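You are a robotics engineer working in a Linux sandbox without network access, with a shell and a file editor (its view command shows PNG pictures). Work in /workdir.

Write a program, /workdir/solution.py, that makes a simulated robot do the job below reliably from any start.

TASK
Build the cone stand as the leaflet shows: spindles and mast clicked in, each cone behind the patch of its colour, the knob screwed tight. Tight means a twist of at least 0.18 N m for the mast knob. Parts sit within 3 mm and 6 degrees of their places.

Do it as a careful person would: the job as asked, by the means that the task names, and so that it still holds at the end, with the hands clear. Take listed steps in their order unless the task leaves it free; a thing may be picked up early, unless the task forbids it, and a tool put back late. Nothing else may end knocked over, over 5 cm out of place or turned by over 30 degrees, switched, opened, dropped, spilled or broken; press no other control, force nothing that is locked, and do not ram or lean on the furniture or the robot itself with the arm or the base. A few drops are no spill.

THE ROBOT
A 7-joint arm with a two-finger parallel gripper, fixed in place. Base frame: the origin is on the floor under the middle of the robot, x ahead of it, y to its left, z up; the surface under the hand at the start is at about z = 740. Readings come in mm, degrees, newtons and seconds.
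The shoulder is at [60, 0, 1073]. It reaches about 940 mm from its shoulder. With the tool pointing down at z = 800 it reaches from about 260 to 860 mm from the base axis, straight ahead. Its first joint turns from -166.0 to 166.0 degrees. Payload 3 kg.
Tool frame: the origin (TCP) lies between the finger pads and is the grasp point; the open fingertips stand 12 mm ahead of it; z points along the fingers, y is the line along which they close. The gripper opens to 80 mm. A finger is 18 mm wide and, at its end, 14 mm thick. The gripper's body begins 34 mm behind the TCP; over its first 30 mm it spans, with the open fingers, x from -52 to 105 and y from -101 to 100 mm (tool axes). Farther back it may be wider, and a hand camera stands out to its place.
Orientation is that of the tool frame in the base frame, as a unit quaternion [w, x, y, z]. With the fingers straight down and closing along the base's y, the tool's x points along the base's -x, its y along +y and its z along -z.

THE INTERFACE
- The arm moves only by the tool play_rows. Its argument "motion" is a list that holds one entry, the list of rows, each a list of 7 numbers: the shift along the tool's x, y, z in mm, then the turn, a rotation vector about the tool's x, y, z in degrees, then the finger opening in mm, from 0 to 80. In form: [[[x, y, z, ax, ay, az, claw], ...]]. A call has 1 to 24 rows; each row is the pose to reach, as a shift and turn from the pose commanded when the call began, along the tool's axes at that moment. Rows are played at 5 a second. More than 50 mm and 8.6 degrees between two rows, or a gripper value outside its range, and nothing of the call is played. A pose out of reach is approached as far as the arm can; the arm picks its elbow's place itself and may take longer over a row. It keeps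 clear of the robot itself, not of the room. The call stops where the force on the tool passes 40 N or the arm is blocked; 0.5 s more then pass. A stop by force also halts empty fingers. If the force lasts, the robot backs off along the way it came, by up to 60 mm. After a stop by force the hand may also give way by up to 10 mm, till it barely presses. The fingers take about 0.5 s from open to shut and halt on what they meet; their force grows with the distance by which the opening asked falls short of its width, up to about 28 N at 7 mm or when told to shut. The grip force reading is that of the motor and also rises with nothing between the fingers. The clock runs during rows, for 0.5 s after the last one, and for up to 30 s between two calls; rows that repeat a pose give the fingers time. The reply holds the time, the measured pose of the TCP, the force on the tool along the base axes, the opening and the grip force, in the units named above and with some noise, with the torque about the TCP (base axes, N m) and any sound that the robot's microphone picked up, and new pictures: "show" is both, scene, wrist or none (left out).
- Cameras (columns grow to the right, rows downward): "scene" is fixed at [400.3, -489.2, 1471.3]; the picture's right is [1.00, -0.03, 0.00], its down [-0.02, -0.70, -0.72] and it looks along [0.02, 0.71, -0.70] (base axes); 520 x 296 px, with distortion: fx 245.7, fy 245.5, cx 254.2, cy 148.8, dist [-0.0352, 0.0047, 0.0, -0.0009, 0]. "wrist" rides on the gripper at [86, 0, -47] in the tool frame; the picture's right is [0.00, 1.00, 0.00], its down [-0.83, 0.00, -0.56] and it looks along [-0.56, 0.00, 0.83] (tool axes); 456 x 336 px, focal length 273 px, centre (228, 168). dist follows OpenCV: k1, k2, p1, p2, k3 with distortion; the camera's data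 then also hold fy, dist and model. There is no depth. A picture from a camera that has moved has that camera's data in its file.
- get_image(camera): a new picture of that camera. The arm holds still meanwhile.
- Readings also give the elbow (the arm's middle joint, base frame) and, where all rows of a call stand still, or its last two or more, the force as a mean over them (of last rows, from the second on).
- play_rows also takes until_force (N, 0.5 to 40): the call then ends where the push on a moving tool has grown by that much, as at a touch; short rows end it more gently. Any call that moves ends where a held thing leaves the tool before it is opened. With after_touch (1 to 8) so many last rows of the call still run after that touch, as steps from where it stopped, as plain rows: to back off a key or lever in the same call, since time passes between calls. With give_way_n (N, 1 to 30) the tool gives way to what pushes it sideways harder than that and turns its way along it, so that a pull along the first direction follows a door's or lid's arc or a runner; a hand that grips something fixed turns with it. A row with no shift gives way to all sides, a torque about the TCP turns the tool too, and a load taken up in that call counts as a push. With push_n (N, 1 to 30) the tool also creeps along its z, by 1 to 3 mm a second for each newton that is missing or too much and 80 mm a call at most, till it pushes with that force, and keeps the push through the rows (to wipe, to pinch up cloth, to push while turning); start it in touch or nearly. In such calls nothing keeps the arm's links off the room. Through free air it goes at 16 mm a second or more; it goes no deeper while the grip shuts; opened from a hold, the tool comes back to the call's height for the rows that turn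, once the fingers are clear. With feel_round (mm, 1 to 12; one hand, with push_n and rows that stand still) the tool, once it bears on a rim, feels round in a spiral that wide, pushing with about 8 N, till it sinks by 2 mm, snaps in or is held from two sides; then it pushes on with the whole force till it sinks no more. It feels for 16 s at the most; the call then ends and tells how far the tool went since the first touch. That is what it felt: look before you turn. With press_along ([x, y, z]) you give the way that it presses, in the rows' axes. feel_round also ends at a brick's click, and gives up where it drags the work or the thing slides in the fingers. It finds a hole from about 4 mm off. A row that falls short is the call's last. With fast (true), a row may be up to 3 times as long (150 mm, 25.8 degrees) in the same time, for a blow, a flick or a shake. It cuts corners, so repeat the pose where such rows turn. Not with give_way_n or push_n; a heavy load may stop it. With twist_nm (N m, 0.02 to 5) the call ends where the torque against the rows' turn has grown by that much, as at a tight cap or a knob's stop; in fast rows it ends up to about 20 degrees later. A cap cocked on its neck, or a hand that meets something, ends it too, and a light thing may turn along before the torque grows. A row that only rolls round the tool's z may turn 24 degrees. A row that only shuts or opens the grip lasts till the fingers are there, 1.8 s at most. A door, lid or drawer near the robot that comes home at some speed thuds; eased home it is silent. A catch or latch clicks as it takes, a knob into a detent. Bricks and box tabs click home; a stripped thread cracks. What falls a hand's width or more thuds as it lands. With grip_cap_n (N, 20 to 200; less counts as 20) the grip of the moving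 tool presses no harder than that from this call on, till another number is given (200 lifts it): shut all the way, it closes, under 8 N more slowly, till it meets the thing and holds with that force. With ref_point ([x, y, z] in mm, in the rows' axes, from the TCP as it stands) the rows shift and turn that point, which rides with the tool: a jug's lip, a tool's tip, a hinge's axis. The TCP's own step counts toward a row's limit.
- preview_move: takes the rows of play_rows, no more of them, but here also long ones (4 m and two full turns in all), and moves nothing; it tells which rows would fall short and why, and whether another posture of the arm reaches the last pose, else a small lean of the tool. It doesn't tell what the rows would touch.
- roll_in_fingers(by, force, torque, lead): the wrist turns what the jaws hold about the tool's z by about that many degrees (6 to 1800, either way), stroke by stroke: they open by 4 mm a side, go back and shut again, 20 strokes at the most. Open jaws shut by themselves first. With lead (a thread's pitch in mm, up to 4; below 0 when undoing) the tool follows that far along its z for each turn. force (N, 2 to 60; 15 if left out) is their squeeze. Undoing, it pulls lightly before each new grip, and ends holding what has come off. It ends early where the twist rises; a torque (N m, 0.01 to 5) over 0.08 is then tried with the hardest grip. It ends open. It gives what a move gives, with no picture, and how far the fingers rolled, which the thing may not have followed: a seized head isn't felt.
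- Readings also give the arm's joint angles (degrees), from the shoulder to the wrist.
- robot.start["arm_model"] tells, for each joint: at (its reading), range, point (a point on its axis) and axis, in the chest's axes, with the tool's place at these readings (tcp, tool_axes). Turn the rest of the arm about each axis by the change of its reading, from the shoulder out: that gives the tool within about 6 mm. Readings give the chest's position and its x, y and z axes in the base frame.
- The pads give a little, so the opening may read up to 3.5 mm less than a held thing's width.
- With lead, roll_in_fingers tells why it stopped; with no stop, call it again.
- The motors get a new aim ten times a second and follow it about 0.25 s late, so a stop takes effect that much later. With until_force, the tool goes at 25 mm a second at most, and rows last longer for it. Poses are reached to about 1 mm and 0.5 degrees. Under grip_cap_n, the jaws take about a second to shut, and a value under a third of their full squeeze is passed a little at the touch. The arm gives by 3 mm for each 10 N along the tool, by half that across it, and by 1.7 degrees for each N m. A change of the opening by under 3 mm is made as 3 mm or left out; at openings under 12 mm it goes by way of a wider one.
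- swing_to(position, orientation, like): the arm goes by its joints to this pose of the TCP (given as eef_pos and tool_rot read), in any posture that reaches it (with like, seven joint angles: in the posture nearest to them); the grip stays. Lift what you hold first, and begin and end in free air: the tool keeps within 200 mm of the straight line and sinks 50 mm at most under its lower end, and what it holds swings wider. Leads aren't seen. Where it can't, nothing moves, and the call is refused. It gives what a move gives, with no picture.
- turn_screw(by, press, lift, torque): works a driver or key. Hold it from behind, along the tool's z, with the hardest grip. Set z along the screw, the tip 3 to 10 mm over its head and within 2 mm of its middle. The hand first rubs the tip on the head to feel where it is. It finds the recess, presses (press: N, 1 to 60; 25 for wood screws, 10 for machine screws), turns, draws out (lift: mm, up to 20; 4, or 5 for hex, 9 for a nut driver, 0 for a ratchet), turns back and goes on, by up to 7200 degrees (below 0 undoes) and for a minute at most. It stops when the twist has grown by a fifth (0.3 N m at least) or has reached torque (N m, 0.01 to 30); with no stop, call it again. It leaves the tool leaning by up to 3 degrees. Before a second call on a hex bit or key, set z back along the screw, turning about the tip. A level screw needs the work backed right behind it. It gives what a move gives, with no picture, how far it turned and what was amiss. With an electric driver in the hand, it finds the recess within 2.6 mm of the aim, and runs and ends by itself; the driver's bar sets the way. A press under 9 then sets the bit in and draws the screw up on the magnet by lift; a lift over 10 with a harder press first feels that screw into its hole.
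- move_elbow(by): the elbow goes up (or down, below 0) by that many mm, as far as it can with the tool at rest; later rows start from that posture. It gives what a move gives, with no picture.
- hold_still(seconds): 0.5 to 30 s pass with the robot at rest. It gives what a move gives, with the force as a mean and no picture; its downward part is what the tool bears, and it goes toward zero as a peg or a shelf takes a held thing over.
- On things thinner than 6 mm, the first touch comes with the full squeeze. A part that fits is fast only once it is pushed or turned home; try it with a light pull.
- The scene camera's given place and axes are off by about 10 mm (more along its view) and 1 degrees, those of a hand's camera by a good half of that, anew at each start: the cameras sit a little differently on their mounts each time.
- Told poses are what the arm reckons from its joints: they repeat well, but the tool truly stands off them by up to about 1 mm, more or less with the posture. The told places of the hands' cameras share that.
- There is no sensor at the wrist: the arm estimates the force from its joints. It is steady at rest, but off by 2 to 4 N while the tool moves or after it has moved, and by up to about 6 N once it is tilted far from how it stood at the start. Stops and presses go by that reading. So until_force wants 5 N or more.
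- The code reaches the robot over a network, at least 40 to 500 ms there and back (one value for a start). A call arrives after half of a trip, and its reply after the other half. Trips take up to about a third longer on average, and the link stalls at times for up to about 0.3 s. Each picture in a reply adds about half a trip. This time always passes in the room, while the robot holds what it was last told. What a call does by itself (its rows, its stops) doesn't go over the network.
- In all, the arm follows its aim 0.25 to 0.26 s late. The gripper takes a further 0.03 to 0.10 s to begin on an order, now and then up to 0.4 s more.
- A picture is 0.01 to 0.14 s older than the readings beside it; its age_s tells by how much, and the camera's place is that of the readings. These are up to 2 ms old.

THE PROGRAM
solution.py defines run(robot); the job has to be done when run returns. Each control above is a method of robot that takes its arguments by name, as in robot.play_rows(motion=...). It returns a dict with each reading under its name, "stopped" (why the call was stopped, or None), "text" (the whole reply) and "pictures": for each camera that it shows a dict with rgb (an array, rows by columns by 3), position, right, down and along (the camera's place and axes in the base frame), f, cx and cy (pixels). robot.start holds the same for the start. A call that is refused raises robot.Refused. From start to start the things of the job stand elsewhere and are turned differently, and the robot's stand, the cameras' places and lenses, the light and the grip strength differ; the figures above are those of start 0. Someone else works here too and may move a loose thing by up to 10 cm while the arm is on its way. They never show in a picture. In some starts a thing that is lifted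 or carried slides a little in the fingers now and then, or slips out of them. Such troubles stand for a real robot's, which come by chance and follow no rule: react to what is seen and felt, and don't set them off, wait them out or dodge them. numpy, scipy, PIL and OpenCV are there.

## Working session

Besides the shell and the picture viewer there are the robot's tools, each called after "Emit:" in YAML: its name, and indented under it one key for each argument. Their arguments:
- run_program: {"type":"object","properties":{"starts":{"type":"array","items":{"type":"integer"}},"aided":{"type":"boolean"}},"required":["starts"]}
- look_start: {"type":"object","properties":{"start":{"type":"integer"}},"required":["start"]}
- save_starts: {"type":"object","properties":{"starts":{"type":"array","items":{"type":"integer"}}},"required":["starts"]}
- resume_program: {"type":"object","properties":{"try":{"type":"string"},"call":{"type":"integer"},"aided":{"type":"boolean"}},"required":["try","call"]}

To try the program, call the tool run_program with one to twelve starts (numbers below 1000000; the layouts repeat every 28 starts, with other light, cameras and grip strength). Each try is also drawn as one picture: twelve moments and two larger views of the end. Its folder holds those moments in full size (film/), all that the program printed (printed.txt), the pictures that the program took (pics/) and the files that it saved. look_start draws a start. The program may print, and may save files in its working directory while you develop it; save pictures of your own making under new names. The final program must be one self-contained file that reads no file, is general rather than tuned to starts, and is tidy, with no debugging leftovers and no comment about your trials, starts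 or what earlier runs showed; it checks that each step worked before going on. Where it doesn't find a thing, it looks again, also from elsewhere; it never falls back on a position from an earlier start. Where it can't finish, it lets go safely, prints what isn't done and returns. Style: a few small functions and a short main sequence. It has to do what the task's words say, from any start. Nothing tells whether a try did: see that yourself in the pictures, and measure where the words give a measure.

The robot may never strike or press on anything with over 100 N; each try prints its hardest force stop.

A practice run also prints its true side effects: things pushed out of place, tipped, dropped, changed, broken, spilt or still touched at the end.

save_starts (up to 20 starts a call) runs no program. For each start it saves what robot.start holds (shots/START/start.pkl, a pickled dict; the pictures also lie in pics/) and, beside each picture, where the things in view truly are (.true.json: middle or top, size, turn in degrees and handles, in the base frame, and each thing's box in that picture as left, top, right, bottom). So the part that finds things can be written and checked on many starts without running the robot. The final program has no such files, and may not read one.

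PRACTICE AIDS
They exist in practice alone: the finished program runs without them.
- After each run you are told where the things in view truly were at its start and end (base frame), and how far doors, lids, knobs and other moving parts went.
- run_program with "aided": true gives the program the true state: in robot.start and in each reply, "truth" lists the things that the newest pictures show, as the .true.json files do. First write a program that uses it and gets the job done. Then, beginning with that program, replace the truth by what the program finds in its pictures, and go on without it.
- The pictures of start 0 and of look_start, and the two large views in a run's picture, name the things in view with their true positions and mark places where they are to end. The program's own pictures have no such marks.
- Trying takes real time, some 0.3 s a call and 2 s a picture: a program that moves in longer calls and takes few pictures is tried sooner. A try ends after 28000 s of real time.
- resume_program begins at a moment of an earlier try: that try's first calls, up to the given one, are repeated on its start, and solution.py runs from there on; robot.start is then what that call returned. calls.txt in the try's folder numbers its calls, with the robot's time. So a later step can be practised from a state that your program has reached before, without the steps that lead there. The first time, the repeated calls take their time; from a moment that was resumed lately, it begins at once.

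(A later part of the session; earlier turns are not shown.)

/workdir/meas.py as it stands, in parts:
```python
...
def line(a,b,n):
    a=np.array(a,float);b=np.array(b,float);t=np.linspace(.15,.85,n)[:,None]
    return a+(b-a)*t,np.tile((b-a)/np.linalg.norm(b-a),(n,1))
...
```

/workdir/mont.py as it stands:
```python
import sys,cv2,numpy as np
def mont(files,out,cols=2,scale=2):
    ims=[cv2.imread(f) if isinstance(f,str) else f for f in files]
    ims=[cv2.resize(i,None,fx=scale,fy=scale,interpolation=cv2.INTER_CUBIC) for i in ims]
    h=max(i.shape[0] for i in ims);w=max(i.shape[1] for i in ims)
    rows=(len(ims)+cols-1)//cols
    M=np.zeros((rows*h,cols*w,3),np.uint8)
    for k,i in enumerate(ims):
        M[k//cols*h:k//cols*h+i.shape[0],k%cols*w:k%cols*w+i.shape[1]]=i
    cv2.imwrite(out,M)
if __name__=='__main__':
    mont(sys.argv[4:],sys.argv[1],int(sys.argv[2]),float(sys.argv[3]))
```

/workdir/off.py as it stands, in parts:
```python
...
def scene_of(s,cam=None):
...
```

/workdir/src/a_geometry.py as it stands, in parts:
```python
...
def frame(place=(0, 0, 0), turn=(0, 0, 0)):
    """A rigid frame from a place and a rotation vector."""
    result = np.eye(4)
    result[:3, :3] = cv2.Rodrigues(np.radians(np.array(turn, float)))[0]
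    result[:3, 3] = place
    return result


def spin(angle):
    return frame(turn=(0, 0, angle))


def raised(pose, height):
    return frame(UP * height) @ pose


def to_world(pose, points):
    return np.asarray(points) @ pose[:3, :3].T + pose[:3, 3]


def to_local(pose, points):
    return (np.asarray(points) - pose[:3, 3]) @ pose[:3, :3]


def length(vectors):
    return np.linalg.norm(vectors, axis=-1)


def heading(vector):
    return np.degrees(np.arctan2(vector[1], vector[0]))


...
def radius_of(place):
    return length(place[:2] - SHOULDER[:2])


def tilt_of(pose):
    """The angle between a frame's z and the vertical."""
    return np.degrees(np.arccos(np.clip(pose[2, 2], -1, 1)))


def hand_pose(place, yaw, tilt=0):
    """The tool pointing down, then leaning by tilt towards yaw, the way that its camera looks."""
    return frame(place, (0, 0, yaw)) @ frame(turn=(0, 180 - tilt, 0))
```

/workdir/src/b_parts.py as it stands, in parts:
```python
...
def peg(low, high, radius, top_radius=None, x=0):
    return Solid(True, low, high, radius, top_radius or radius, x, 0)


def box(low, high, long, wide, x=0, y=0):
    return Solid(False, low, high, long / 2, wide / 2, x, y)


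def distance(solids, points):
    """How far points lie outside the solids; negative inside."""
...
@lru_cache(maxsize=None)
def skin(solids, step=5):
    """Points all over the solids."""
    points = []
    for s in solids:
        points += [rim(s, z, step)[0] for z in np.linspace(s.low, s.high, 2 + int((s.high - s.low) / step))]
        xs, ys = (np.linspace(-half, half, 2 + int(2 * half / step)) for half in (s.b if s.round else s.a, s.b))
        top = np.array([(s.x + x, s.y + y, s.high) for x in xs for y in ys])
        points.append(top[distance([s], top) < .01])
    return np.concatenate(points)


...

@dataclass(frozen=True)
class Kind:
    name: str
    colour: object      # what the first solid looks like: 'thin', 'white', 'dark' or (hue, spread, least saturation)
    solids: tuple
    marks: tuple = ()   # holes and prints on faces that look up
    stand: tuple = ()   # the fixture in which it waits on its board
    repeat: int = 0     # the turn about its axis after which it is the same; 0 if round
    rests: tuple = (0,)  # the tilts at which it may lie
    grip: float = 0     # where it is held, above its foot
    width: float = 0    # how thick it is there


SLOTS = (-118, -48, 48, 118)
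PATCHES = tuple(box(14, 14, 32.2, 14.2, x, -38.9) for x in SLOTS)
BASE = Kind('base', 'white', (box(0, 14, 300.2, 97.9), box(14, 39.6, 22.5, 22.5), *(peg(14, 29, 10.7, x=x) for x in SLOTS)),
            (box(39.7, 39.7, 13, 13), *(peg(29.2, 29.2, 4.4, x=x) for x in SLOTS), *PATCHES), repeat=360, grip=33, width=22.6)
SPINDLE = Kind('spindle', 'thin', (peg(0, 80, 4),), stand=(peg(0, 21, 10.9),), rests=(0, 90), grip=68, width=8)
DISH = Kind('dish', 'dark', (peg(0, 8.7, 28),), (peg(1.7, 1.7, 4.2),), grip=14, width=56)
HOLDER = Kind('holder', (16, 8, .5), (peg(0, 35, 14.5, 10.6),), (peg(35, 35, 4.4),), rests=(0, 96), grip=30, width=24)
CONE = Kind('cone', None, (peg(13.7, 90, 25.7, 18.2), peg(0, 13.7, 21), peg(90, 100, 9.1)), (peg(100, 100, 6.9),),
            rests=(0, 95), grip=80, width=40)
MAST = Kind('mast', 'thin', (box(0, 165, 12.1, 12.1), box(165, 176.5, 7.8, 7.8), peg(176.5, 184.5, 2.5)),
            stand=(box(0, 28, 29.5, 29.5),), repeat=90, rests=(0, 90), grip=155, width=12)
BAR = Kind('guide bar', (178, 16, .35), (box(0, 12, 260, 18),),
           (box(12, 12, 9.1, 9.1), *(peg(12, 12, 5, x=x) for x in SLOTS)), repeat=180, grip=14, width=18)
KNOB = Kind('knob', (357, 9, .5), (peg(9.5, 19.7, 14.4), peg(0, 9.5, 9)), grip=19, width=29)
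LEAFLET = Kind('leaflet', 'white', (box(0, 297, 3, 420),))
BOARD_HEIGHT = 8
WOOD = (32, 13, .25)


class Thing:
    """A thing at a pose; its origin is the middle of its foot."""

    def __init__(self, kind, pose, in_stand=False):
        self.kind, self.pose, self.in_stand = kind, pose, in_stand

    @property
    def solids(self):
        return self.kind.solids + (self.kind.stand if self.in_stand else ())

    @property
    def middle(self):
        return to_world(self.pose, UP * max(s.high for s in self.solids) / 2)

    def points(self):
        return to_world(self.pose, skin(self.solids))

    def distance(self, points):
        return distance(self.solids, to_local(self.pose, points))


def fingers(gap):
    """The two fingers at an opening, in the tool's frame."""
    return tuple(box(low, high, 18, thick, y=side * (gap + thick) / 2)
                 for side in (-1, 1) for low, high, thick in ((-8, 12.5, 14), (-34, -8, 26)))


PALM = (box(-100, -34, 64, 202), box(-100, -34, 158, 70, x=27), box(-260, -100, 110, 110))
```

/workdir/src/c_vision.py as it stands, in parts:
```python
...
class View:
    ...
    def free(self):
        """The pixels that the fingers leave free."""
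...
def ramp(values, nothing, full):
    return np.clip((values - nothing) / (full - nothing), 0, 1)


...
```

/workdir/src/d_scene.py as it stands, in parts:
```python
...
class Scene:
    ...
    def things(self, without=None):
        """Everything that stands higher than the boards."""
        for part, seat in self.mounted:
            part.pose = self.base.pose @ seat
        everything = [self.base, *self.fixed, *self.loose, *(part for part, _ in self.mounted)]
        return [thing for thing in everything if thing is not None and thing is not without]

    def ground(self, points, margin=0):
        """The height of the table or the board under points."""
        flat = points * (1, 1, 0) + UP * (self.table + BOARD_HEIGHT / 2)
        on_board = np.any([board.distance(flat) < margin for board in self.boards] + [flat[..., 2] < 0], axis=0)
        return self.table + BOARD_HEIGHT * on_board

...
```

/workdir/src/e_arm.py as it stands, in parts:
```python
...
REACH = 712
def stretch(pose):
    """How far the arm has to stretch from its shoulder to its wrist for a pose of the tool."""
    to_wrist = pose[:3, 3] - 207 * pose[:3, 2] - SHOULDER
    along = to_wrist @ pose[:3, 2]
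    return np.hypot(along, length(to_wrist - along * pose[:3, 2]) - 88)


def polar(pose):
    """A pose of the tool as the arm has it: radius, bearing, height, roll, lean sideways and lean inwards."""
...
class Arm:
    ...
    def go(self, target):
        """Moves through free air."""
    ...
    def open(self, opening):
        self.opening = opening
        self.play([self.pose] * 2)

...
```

```bash
cd /workdir && python3 - <<'E'
p='/workdir/src/b_parts.py'; s=open(p).read()
a=s.index("@dataclass(frozen=True)"); b=s.index("class Thing:")
s=s[:a]+'''@dataclass(frozen=True)
class Kind:
    name: str
    colour: object       # what the first solid looks like: a word, or (hue, spread, least saturation)
    solids: tuple
    marks: tuple = ()    # holes and prints on faces that look up
    stand: tuple = ()    # the wooden fixture in which it waits on its board
    repeat: int = 0      # the turn about its axis after which it is the same; 0 if round
    rests: tuple = (0,)  # the tilts at which it may lie
    grip: float = 0      # where it is held, above its foot
    width: float = 0     # how thick it is there
    seat: float = 0      # the height of its foot in the finished stand
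    entry: float = 0     # how far above its seat it meets its hole or pin
    slack: float = 0     # how far it may be left to slide home by itself


SLOTS = (-118, -48, 48, 118)
PATCHES = tuple(box(14, 14, 32.2, 14.2, x, -38.9) for x in SLOTS)
BASE = Kind('base', 'white',
            (box(0, 14, 300.2, 97.9), box(14, 39.6, 22.5, 22.5), *(peg(14, 29, 10.7, x=x) for x in SLOTS)),
            (box(39.7, 39.7, 13, 13), *(peg(29.2, 29.2, 4.4, x=x) for x in SLOTS), *PATCHES),
            repeat=360, grip=33, width=22.6)
SPINDLE = Kind('spindle', 'thin', (peg(0, 80, 4),), stand=(peg(0, 21, 10.9),),
               rests=(0, 90), grip=68, width=8, seat=14, entry=16)
DISH = Kind('dish', 'dark', (peg(0, 8.7, 28),), (peg(1.7, 1.7, 4.2),),
            grip=5.5, width=56, seat=30, entry=64, slack=48)
HOLDER = Kind('holder', (16, 8, .5), (peg(0, 35, 14.5, 10.6),), (peg(35, 35, 4.4),),
              rests=(0, 96), grip=25, width=25, seat=33, entry=61, slack=45)
CONE = Kind('cone', None, (peg(13.7, 90, 25.7, 18.2), peg(0, 13.7, 21), peg(90, 100, 9.1)), (peg(100, 100, 6.9),),
            rests=(0, 95), grip=80, width=40, seat=33, entry=61, slack=21)
MAST = Kind('mast', 'thin', (box(0, 165, 12.1, 12.1), box(165, 176.5, 7.8, 7.8), peg(176.5, 184.5, 2.5)),
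            stand=(box(0, 28, 29.5, 29.5),), repeat=90, rests=(0, 90), grip=155, width=12, seat=14, entry=26)
BAR = Kind('guide bar', (178, 16, .35), (box(0, 12, 260, 18),),
           (box(12, 12, 9.1, 9.1), *(peg(12, 12, 5, x=x) for x in SLOTS)),
           repeat=180, grip=7, width=18, seat=179, entry=20)
KNOB = Kind('knob', (357, 9, .5), (peg(9.5, 19.7, 14.4), peg(0, 9.5, 9)), grip=19, width=29, seat=192, entry=7)
LEAFLET = Kind('leaflet', 'white', (box(0, 297, 3, 420),))
BOARD_HEIGHT = 8
WOOD = (32, 13, .25)


'''+s[b:]
s=s.replace('''def skin(solids, step=5):
    """Points all over the solids."""
    points = []
    for s in solids:
''','''def skin(solids):
    """Points all over the solids."""
    points = []
    for s in solids:
        step = max(5, min(s.a + s.b, s.high - s.low) / 15)
''')
open(p,'w').write(s)
E
cat > src/f_plan.py <<'E'


# ---------------------------------------------------------------- planning

TILTS = (0, -10, 10, -20, 20, -30, 30, -40, 40, -45, 45, -50, 50, 55, -60, 60, -70)
PLAY = 12  # how much wider than a part the fingers open

# hold: the tool in the part's frame; seat: the part's pose when it is home; drop: how far above that it is let go
Grasp = namedtuple('Grasp', 'cost part hold seat drop')


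class Room:
    """The space that the things leave free."""

    def __init__(self, scene, without=None):
        self.scene = scene
        self.cloud = np.concatenate([thing.points() for thing in scene.things(without)])

    def beside(self, pose, solids):
        """How far solids at a pose stay from the things."""
        lowest = to_world(pose, skin(solids))[:, 2].min()
        near = self.cloud[(self.cloud[:, 2] > lowest - 20) & (length(self.cloud[:, :2] - pose[:2, 3]) < 280)]
        return distance(solids, to_local(pose, near)).min(initial=20)

    def below(self, pose, solids):
        """How far solids at a pose stay above the table and the boards."""
        points = to_world(pose, skin(solids))
        return (points[:, 2] - self.scene.ground(points, 3)).min()

    def crowding(self, pose, gap):
        """What it costs to have the hand there; infinite if it would touch something."""
        palm = min(self.beside(pose, PALM), self.below(pose, PALM)) - 2
        clearance = min(palm, self.beside(pose, fingers(gap)))
        return 3 * ramp(clearance, 12, 0) if clearance > 1.5 else np.inf


def strain(pose, rise):
    """What it costs the arm to take a pose and to rise from it; infinite if it cannot."""
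    roll, sideways, inwards = polar(pose)[3:]
    reach = max(stretch(pose), stretch(raised(pose, rise)))
    if reach > REACH or not -100 < roll < 190:
        return np.inf
    return 3 * ramp(reach, 680, REACH) + ((roll - 45) / 135) ** 2 + abs(sideways) / 15 + max(inwards, 0) / 20


def rise_of(part):
    """How far the hand rises to be clear of a part, and to get the part clear of its stand."""
    return 48 if part.kind is MAST else 40


def holds(part, tilt, shifts):
    """The tool poses in a part's frame that close the fingers on it along a level line."""
    first = 0 if part.kind.repeat else heading(part.pose[2, :3])
    for yaw in first + np.arange(0, 360, part.kind.repeat or 15):
        for shift in shifts:
            hold = hand_pose((shift, 0, part.kind.grip), yaw, tilt)
            across, along = (part.pose @ hold)[2, 1:3]
            if abs(across) < .06 and along < -.3:
                yield hold


def picking(room, part, hold):
    """The cost of a hold, and the hold with the fingertips lifted clear of the ground."""
    gap, pose = part.kind.width + PLAY, part.pose @ hold
    pose = raised(pose, max(0, 1.5 - room.below(pose, fingers(gap))))
    on_pad = to_local(pose, (part.pose @ hold)[:3, 3])
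    cost = strain(pose, rise_of(part))
    if abs(on_pad[0]) > 8 or on_pad[2] > 10.5 or distance(PALM, to_local(pose, part.points())).min() < 2:
        cost = np.inf
    if cost < np.inf:
        cost += room.crowding(pose, gap) + abs(hold[0, 3]) / 20
    return cost, np.linalg.inv(part.pose) @ pose


def placing(room, kind, hold, seat, slack):
    """The cost of bringing a part that is so held to its seat, and how far above it the part is let go."""
    best = np.inf, 0
    for drop in np.arange(0, slack + 1, 3):
        pose = raised(seat @ hold, drop)
        cost = strain(pose, kind.entry + 10 - drop) + drop / 12
        if cost < best[0] and room.below(pose, fingers(kind.width)) > 1:
            best = min(best, (cost + room.crowding(pose, kind.width + PLAY), drop))
    return best


def plan(scene, part, seat, shifts=(0,), slack=None):
    """The cheapest way to take a part and bring it to its seat; its cost is infinite if there is none."""
    room, kind = Room(scene, part), part.kind
    best = Grasp(np.inf, part, None, seat, 0)
    for tilt in (0,) if kind is KNOB and slack is None else TILTS:
        if abs(tilt) / 8 > best.cost:
            break
        cost, hold = min([(np.inf, None)] + [picking(room, part, hold) for hold in holds(part, tilt, shifts)],
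                         key=lambda option: option[0])
        cost += abs(tilt) / 8
        for turn in np.arange(0, 360, kind.repeat or 15):
            if cost < best.cost and cost + strain(seat @ spin(turn) @ hold, 0) < best.cost:
                more, drop = placing(room, kind, hold, seat @ spin(turn), kind.slack if slack is None else slack)
                if cost + more < best.cost:
                    best = Grasp(cost + more, part, hold, seat @ spin(turn), drop)
    return best
E
cat > t13.py <<'E'
from off import *
def desc(g):
    if g.cost==np.inf: return 'NONE'
    a=polar(g.part.pose@g.hold); p=raised(g.seat@g.hold,g.drop); b=polar(p)
    return f"c{g.cost:.1f} t{180-tilt_of(g.hold):.0f} r{a[0]:.0f}/{a[3]:.0f}>{b[0]:.0f}/{b[3]:.0f} s{stretch(g.part.pose@g.hold):.0f}/{stretch(p):.0f} d{g.drop:.0f}"
for s in sys.argv[1:]:
    sc=scene_of(s); t0=time.time(); print('==',s)
    slots=sorted(SLOTS,key=lambda x:-radius_of(to_world(sc.base.pose,(x,0,0))))
    for step in [[(k,x) for x in slots] for k in (SPINDLE,DISH,HOLDER)]+[[(sc.cones[x],x) for x in slots]]+[[(k,0)] for k in (MAST,BAR,KNOB)]:
        o=[]
        for kind,x in step:
            seat=frame((x,0,kind.seat))
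            g=min((plan(sc,p,sc.base.pose@seat) for p in sc.loose if p.kind is kind),key=lambda g:g.cost)
            if g.cost>4: o.append(desc(g))
            sc.loose.remove(g.part)
            if g.part.in_stand: sc.fixed.append(Thing(Kind('stand',WOOD,kind.stand),g.part.pose))
            g.part.in_stand=False; sc.mounted.append((g.part,seat))
        if o: print('  ',kind.name,' | '.join(o))
    print('  ',round(time.time()-t0),'s')
E
export OMP_NUM_THREADS=1 OPENBLAS_NUM_THREADS=1; (python3 t13.py 0 2 8 14 16 > o0.txt 2>&1 & python3 t13.py 17 18 20 22 25 > o1.txt 2>&1; wait); cat o0.txt o1.txt
```

```text
== 0
   dish c5.0 t10 r442/0>797/-5 s341/678 d39
   cone c5.1 t10 r810/24>651/6 s692/529 d0
   mast c5.3 t20 r826/45>692/29 s691/547 d0
   guide bar NONE
   12 s
== 2
   dish c6.8 t10 r415/2>820/-1 s316/700 d42
   holder c5.7 t10 r599/7>820/-4 s489/700 d27
   cone c4.7 t10 r817/40>758/-4 s704/636 d0
   mast c6.3 t20 r842/38>716/31 s702/572 d0
   13 s
== 8
   cone c7.8 t20 r848/35>703/4 s710/552 d0
   mast c11.0 t40 r874/37>661/-61 s695/521 d0
   guide bar NONE
   11 s
== 14
   spindle c4.2 t30 r726/1>847/7 s560/678 d0
   dish c10.2 t20 r470/31>847/-6 s354/698 d48
   holder c8.0 t20 r568/-1>847/-5 s436/697 d42 | c15.0 t60 r706/-68>608/-5 s687/439 d33
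   cone c5.6 t20 r809/37>847/-1 s672/696 d0 | c10.0 t30 r866/38>778/43 s712/626 d0
   mast c13.6 t45 r897/34>730/98 s710/680 d0
   guide bar NONE
   15 s
== 16
   holder c18.8 t60 r458/-94>483/-40 s401/324 d33 | NONE
   10 s
== 17
   dish c7.2 t20 r461/-5>832/-2 s340/682 d48
   holder c6.2 t20 r663/-2>832/-5 s527/683 d36 | c14.2 t60 r557/-66>648/2 s547/476 d33
   cone c8.7 t30 r863/41>776/3 s712/602 d0
   mast c11.8 t40 r895/31>739/-49 s711/578 d0
   guide bar NONE
   14 s
== 18
   dish c5.2 t10 r428/9>802/-0 s329/682 d42
   holder c4.1 t10 r616/6>802/-0 s506/682 d27 | c14.3 t60 r586/-71>592/5 s565/425 d33
   mast c5.5 t20 r840/32>697/29 s696/552 d0
   guide bar c5.4 t10 r811/44>697/29 s708/581 d0
   13 s
== 20
   dish c4.5 t0 r662/66>477/42 s610/393 d30
   holder c14.3 t60 r505/-96>474/-5 s441/326 d33
   12 s
== 22
   spindle c6.2 t30 r772/3>871/5 s604/701 d0
   dish c15.5 t40 r550/174>871/154 s406/692 d48 | c5.7 t10 r560/7>805/-10 s456/687 d30
   holder c12.5 t30 r716/183>871/155 s561/705 d45 | c4.2 t10 r642/9>805/-14 s532/687 d21
   cone c6.7 t30 r781/39>871/1 s628/696 d0 | c8.6 t40 r864/172>805/175 s679/616 d0
   mast c13.3 t45 r905/27>761/-67 s711/631 d0
   guide bar NONE
   15 s
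== 25
   spindle c4.2 t30 r676/-1>848/-5 s511/679 d0
   dish c9.8 t20 r423/6>848/-1 s306/699 d48
   holder c8.3 t20 r487/9>848/-5 s364/698 d42
   cone c5.8 t20 r733/76>848/7 s634/697 d0
   mast c4.6 t20 r828/37>732/12 s688/580 d0
   guide bar NONE
   15 s
```

```bash
cd /workdir && cat >> src/f_plan.py <<'E'


def spare_places(scene, part):
    """Free places on the boards where a part could lie as it does now, the handier ones first."""
    room, options = Room(scene, part), []
    level = raised(part.pose, scene.table + BOARD_HEIGHT - part.points()[:, 2].min())
    for board in scene.boards:
        for spot in to_world(board.pose, [(x, y, 0) for x in range(-120, 121, 30) for y in range(-90, 91, 30)]):
            for turn in (0, -30, 30, -90, 90, 180) if tilt_of(level) > 1 or part.kind.repeat else (0,):
                pose = frame(spot * (1, 1, 0), (0, 0, turn)) @ frame(-part.middle * (1, 1, 0)) @ level
                points = to_world(pose, skin(part.kind.solids)[::9])
                if (scene.ground(points, -8) > scene.table).mean() > .85:
                    effort = abs(radius_of(spot) - 600) + .4 * length(spot - part.middle) + .3 * abs(turn)
                    options.append((effort, pose))
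    options.sort(key=lambda option: option[0])
    return (pose for _, pose in options if room.beside(pose, part.kind.solids) >= 20)


def plan_detour(scene, part, seat):
    """A way to put a part down where the hand can then take it to its seat."""
    best, home = Grasp(np.inf, part, None, seat, 0), part.pose
    shifts = (-100, -50, 0, 50, 100) if part.kind is BAR else (0,)
    for _, pose in zip(range(24), spare_places(scene, part)):
        part.pose = pose
        onward = plan(scene, part, seat).cost
        part.pose = home
        if onward < best.cost:
            grasp = plan(scene, part, pose, shifts, mounting=False)
            best = min(best, grasp._replace(cost=grasp.cost + onward), key=lambda option: option.cost)
    return best
E
python3 - <<'E'
p='/workdir/src/f_plan.py'; s=open(p).read()
a=s.index("def plan(scene"); b=s.index("def spare_places")
s=s[:a]+'''def plan(scene, part, seat, shifts=(0,), mounting=True):
    """The cheapest way to take a part and bring it to a seat; its cost is infinite if there is none."""
    room, kind = Room(scene, part), part.kind
    best = Grasp(np.inf, part, None, seat, 0)
    turns = np.arange(0, 360, kind.repeat or 15) if tilt_of(seat) < 1 else [0]
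    tilts = (0,) if mounting and kind is KNOB else TILTS if mounting or len(turns) > 1 else (-95, -80, 80, 95)
    for tilt in tilts:
        effort = abs(tilt) / 8
        if effort > best.cost:
            break
        cost, hold = min([(np.inf, None)] + [picking(room, part, hold) for hold in holds(part, tilt, shifts)],
                         key=lambda option: option[0])
        for turn in turns if cost < np.inf else ():
            if effort + cost + strain(seat @ spin(turn) @ hold, 0) < best.cost:
                more, drop = placing(room, kind, hold, seat @ spin(turn), mounting)
                if effort + cost + more < best.cost:
                    best = Grasp(effort + cost + more, part, hold, seat @ spin(turn), drop)
    return best


'''+s[b:]
a=s.index("def placing("); b=s.index("def plan(scene")
s=s[:a]+'''def placing(room, kind, hold, seat, mounting):
    """The cost of bringing a part that is so held to a seat, and how far above it the part is let go."""
    best = np.inf, 0
    entry, slack = (kind.entry, kind.slack) if mounting else (0, 0)
    for drop in np.arange(0, slack + 1, 3):
        pose = raised(seat @ hold, drop)
        cost = strain(pose, entry + HOVER - drop) + drop / 12
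        if cost < best[0] and room.below(pose, fingers(kind.width)) > .5:
            best = min(best, (cost + room.crowding(pose, kind.width + PLAY), drop))
    return best


'''+s[b:]
s=s.replace("PLAY = 12  # how much wider than a part the fingers open\n","PLAY = 12   # how much wider than a part the fingers open\nHOVER = 12  # how far above its entry a part is looked at\n")
open(p,'w').write(s)
p='/workdir/t13.py'; s=open(p).read()
s=s.replace("            if g.cost>4: o.append(desc(g))\n","""            if g.cost==np.inf:
                t1=time.time(); d=plan_detour(sc,g.part,sc.base.pose@seat); print('   detour',kind.name,desc(d),g.part.middle,d.seat[:3,3],round(heading(d.seat[:,0])-heading(g.part.pose[:,0])),d.hold[:3,3] if d.cost<np.inf else '',round(time.time()-t1))
                g.part.pose=d.seat; g=plan(sc,g.part,sc.base.pose@seat); print('     then',desc(g))
""")
open(p,'w').write(s)
E
export OMP_NUM_THREADS=1 OPENBLAS_NUM_THREADS=1; (python3 t13.py 0 8 14 16 > o0.txt 2>&1 & python3 t13.py 17 22 25 > o1.txt 2>&1; wait); cat o0.txt o1.txt
```

```text
== 0
   detour guide bar NONE [895.63 -58.09 755.51] [693.18 279.64 920.48] -180  0
     then c1.6 t0 r692/29>692/29 s607/607 d0
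   13 s
== 8
   detour guide bar NONE [682.48 598.02 754.29] [368.38 584.31 919.24] -2  0
     then c1.6 t0 r661/29>661/29 s576/576 d0
   12 s
== 14
   detour guide bar NONE [935.83 -34.49 755.04] [739.9  266.02 920.03] -14  0
     then c1.7 t0 r730/8>730/8 s645/645 d0
   16 s
== 16
   detour holder NONE [443.2  384.81 753.95] [460.48 161.45 774.41] -79  0
     then c9.5 t40 r432/-4>432/-4 s288/281 d12
   11 s
== 17
   detour guide bar NONE [922.88 -31.86 754.53] [727.43 316.37 919.67] 26  0
     then c1.5 t0 r739/41>739/41 s653/653 d0
   15 s
== 22
   detour guide bar NONE [920.94  41.72 753.7 ] [762.04 292.89 918.69] 4  0
     then c1.6 t0 r761/23>761/23 s675/675 d0
   16 s
== 25
   detour guide bar NONE [877.46 -49.52 754.79] [740.03 272.22 919.69] -13  0
     then c1.6 t0 r732/12>732/12 s647/647 d0
   16 s
```

```bash
cd /workdir && python3 - <<'E'
p='/workdir/src/f_plan.py'; s=open(p).read()
s=s.replace("scene.ground(points, -8)","scene.ground(points, -3)")
s=s.replace("TILTS = (0, -10, 10, -20, 20, -30, 30, -40, 40, -45, 45, -50, 50, 55, -60, 60, -70)","TILTS = (0, -10, 10, -20, 20, -30, 30, -40, 40, -45, 45, -50, 50, 55, -60, 60, 65, -75, 80, -95, 95)")
a=s.index("def strain("); b=s.index("def rise_of")
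s=s[:a]+'''def strain(pose, rise):
    """What it costs the arm to take a pose and to rise from it; infinite if it cannot."""
    reach = max(stretch(pose), stretch(raised(pose, rise)))
    if reach > REACH:
        return np.inf
    roll, sideways, inwards = polar(pose)[3:]
    lean = (np.hypot(sideways, inwards) + abs(sideways) + max(inwards, 0)) / 16
    return 3 * ramp(reach, 680, REACH) + ((roll - 45) / 135) ** 2 + lean if -100 < roll < 190 else np.inf


'''+s[b:]
a=s.index("def picking("); b=s.index("def placing")
s=s[:a]+'''def picking(room, part, hold):
    """The cost of a hold, and the hold with the fingertips lifted clear of the ground."""
    gap, pose = part.kind.width + PLAY, part.pose @ hold
    pose = raised(pose, max(0, 1.5 - room.below(pose, fingers(gap))))
    on_pad = to_local(pose, (part.pose @ hold)[:3, 3])
    if abs(on_pad[0]) > 8 or on_pad[2] > 10.5 or distance(PALM, to_local(pose, part.points())).min() < 2:
        return np.inf, hold
    return strain(pose, RISE) + room.crowding(pose, gap) + abs(hold[0, 3]) / 20, np.linalg.inv(part.pose) @ pose


'''+s[b:]
a=s.index("def rise_of"); b=s.index("def holds")
s=s[:a]+s[b:]
s=s.replace("PLAY = 12 ","RISE = 45   # how far the hand rises to be clear of a part, or to draw it out of its stand\nPLAY = 12 ")
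a=s.index("    turns = np.arange(0, 360, kind.repeat or 15) if"); b=s.index("def spare_places")
s=s[:a]+'''    seats = [seat @ spin(turn) for turn in range(0, 360, kind.repeat or 15)] if tilt_of(seat) < 1 else [seat]
    for tilt in (0,) if mounting and kind is KNOB else TILTS:
        options = [picking(room, part, hold) for hold in holds(part, tilt, shifts)
                   if strain(part.pose @ hold, RISE) < best.cost / (1 if tilt_of(part.pose) > 6 else 1.5)]
        cost, hold = min(options, key=lambda option: option[0], default=(np.inf, None))
        for turned in seats:
            if cost < best.cost and cost + strain(turned @ hold, 0) < best.cost:
                more, drop = placing(room, kind, hold, turned, mounting)
                if cost + more < best.cost:
                    best = Grasp(cost + more, part, hold, turned, drop)
    return best


'''+s[b:]
s=s.replace("< best.cost / (1 if tilt_of(part.pose) > 6 else 1.5)]","< best.cost - abs(tilt) / 16 * (len(seats) > 1)]")
open(p,'w').write(s)
E
export OMP_NUM_THREADS=1 OPENBLAS_NUM_THREADS=1; (python3 t13.py 0 8 14 16 > o0.txt 2>&1 & python3 t13.py 17 22 25 > o1.txt 2>&1; wait); cat o0.txt o1.txt
```

```text
== 0
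   detour guide bar c8.3 t0 r787/63>651/53 s707/573 d0 [895.63 -58.09 755.51] [771.94  77.02 749.48] 0 [-100.     -0.     13.97] 1
     then c0.8 t0 r716/47>692/29 s636/608 d0
   15 s
== 8
   detour guide bar c10.5 t10 r801/55>744/86 s703/663 d0 [682.48 598.02 754.29] [597.3  535.44 748.24] 30 [-100.     -0.     15.33] 1
     then c0.8 t0 r759/78>661/29 s679/577 d0
   15 s
== 14
   detour guide bar c10.6 t10 r810/51>656/11 s709/547 d0 [935.83 -34.49 755.04] [812.47  55.88 749.03] -30 [-100.      0.     15.36] 1
     then c0.9 t0 r755/9>730/8 s674/646 d0
   19 s
== 16
   19 s
== 17
   detour guide bar c8.7 t10 r792/47>648/6 s690/539 d0 [922.88 -31.86 754.53] [804.83  66.16 748.67] -30 [-100.      0.     15.51] 1
     then c0.9 t0 r748/5>739/41 s668/654 d0
   19 s
== 22
   detour guide bar c8.0 t10 r786/43>506/21 s683/404 d0 [920.94  41.72 753.7 ] [418.35 481.56 747.69] 30 [-100.      0.     15.37] 1
     then c0.8 t0 r600/18>761/23 s523/676 d0
   15 s
== 25
   detour guide bar c5.8 t0 r759/56>641/44 s678/563 d0 [877.46 -49.52 754.79] [769.36  98.26 748.69] 0 [-100.     0.    13.9] 1
     then c0.8 t0 r716/39>732/12 s637/648 d0
   16 s
```

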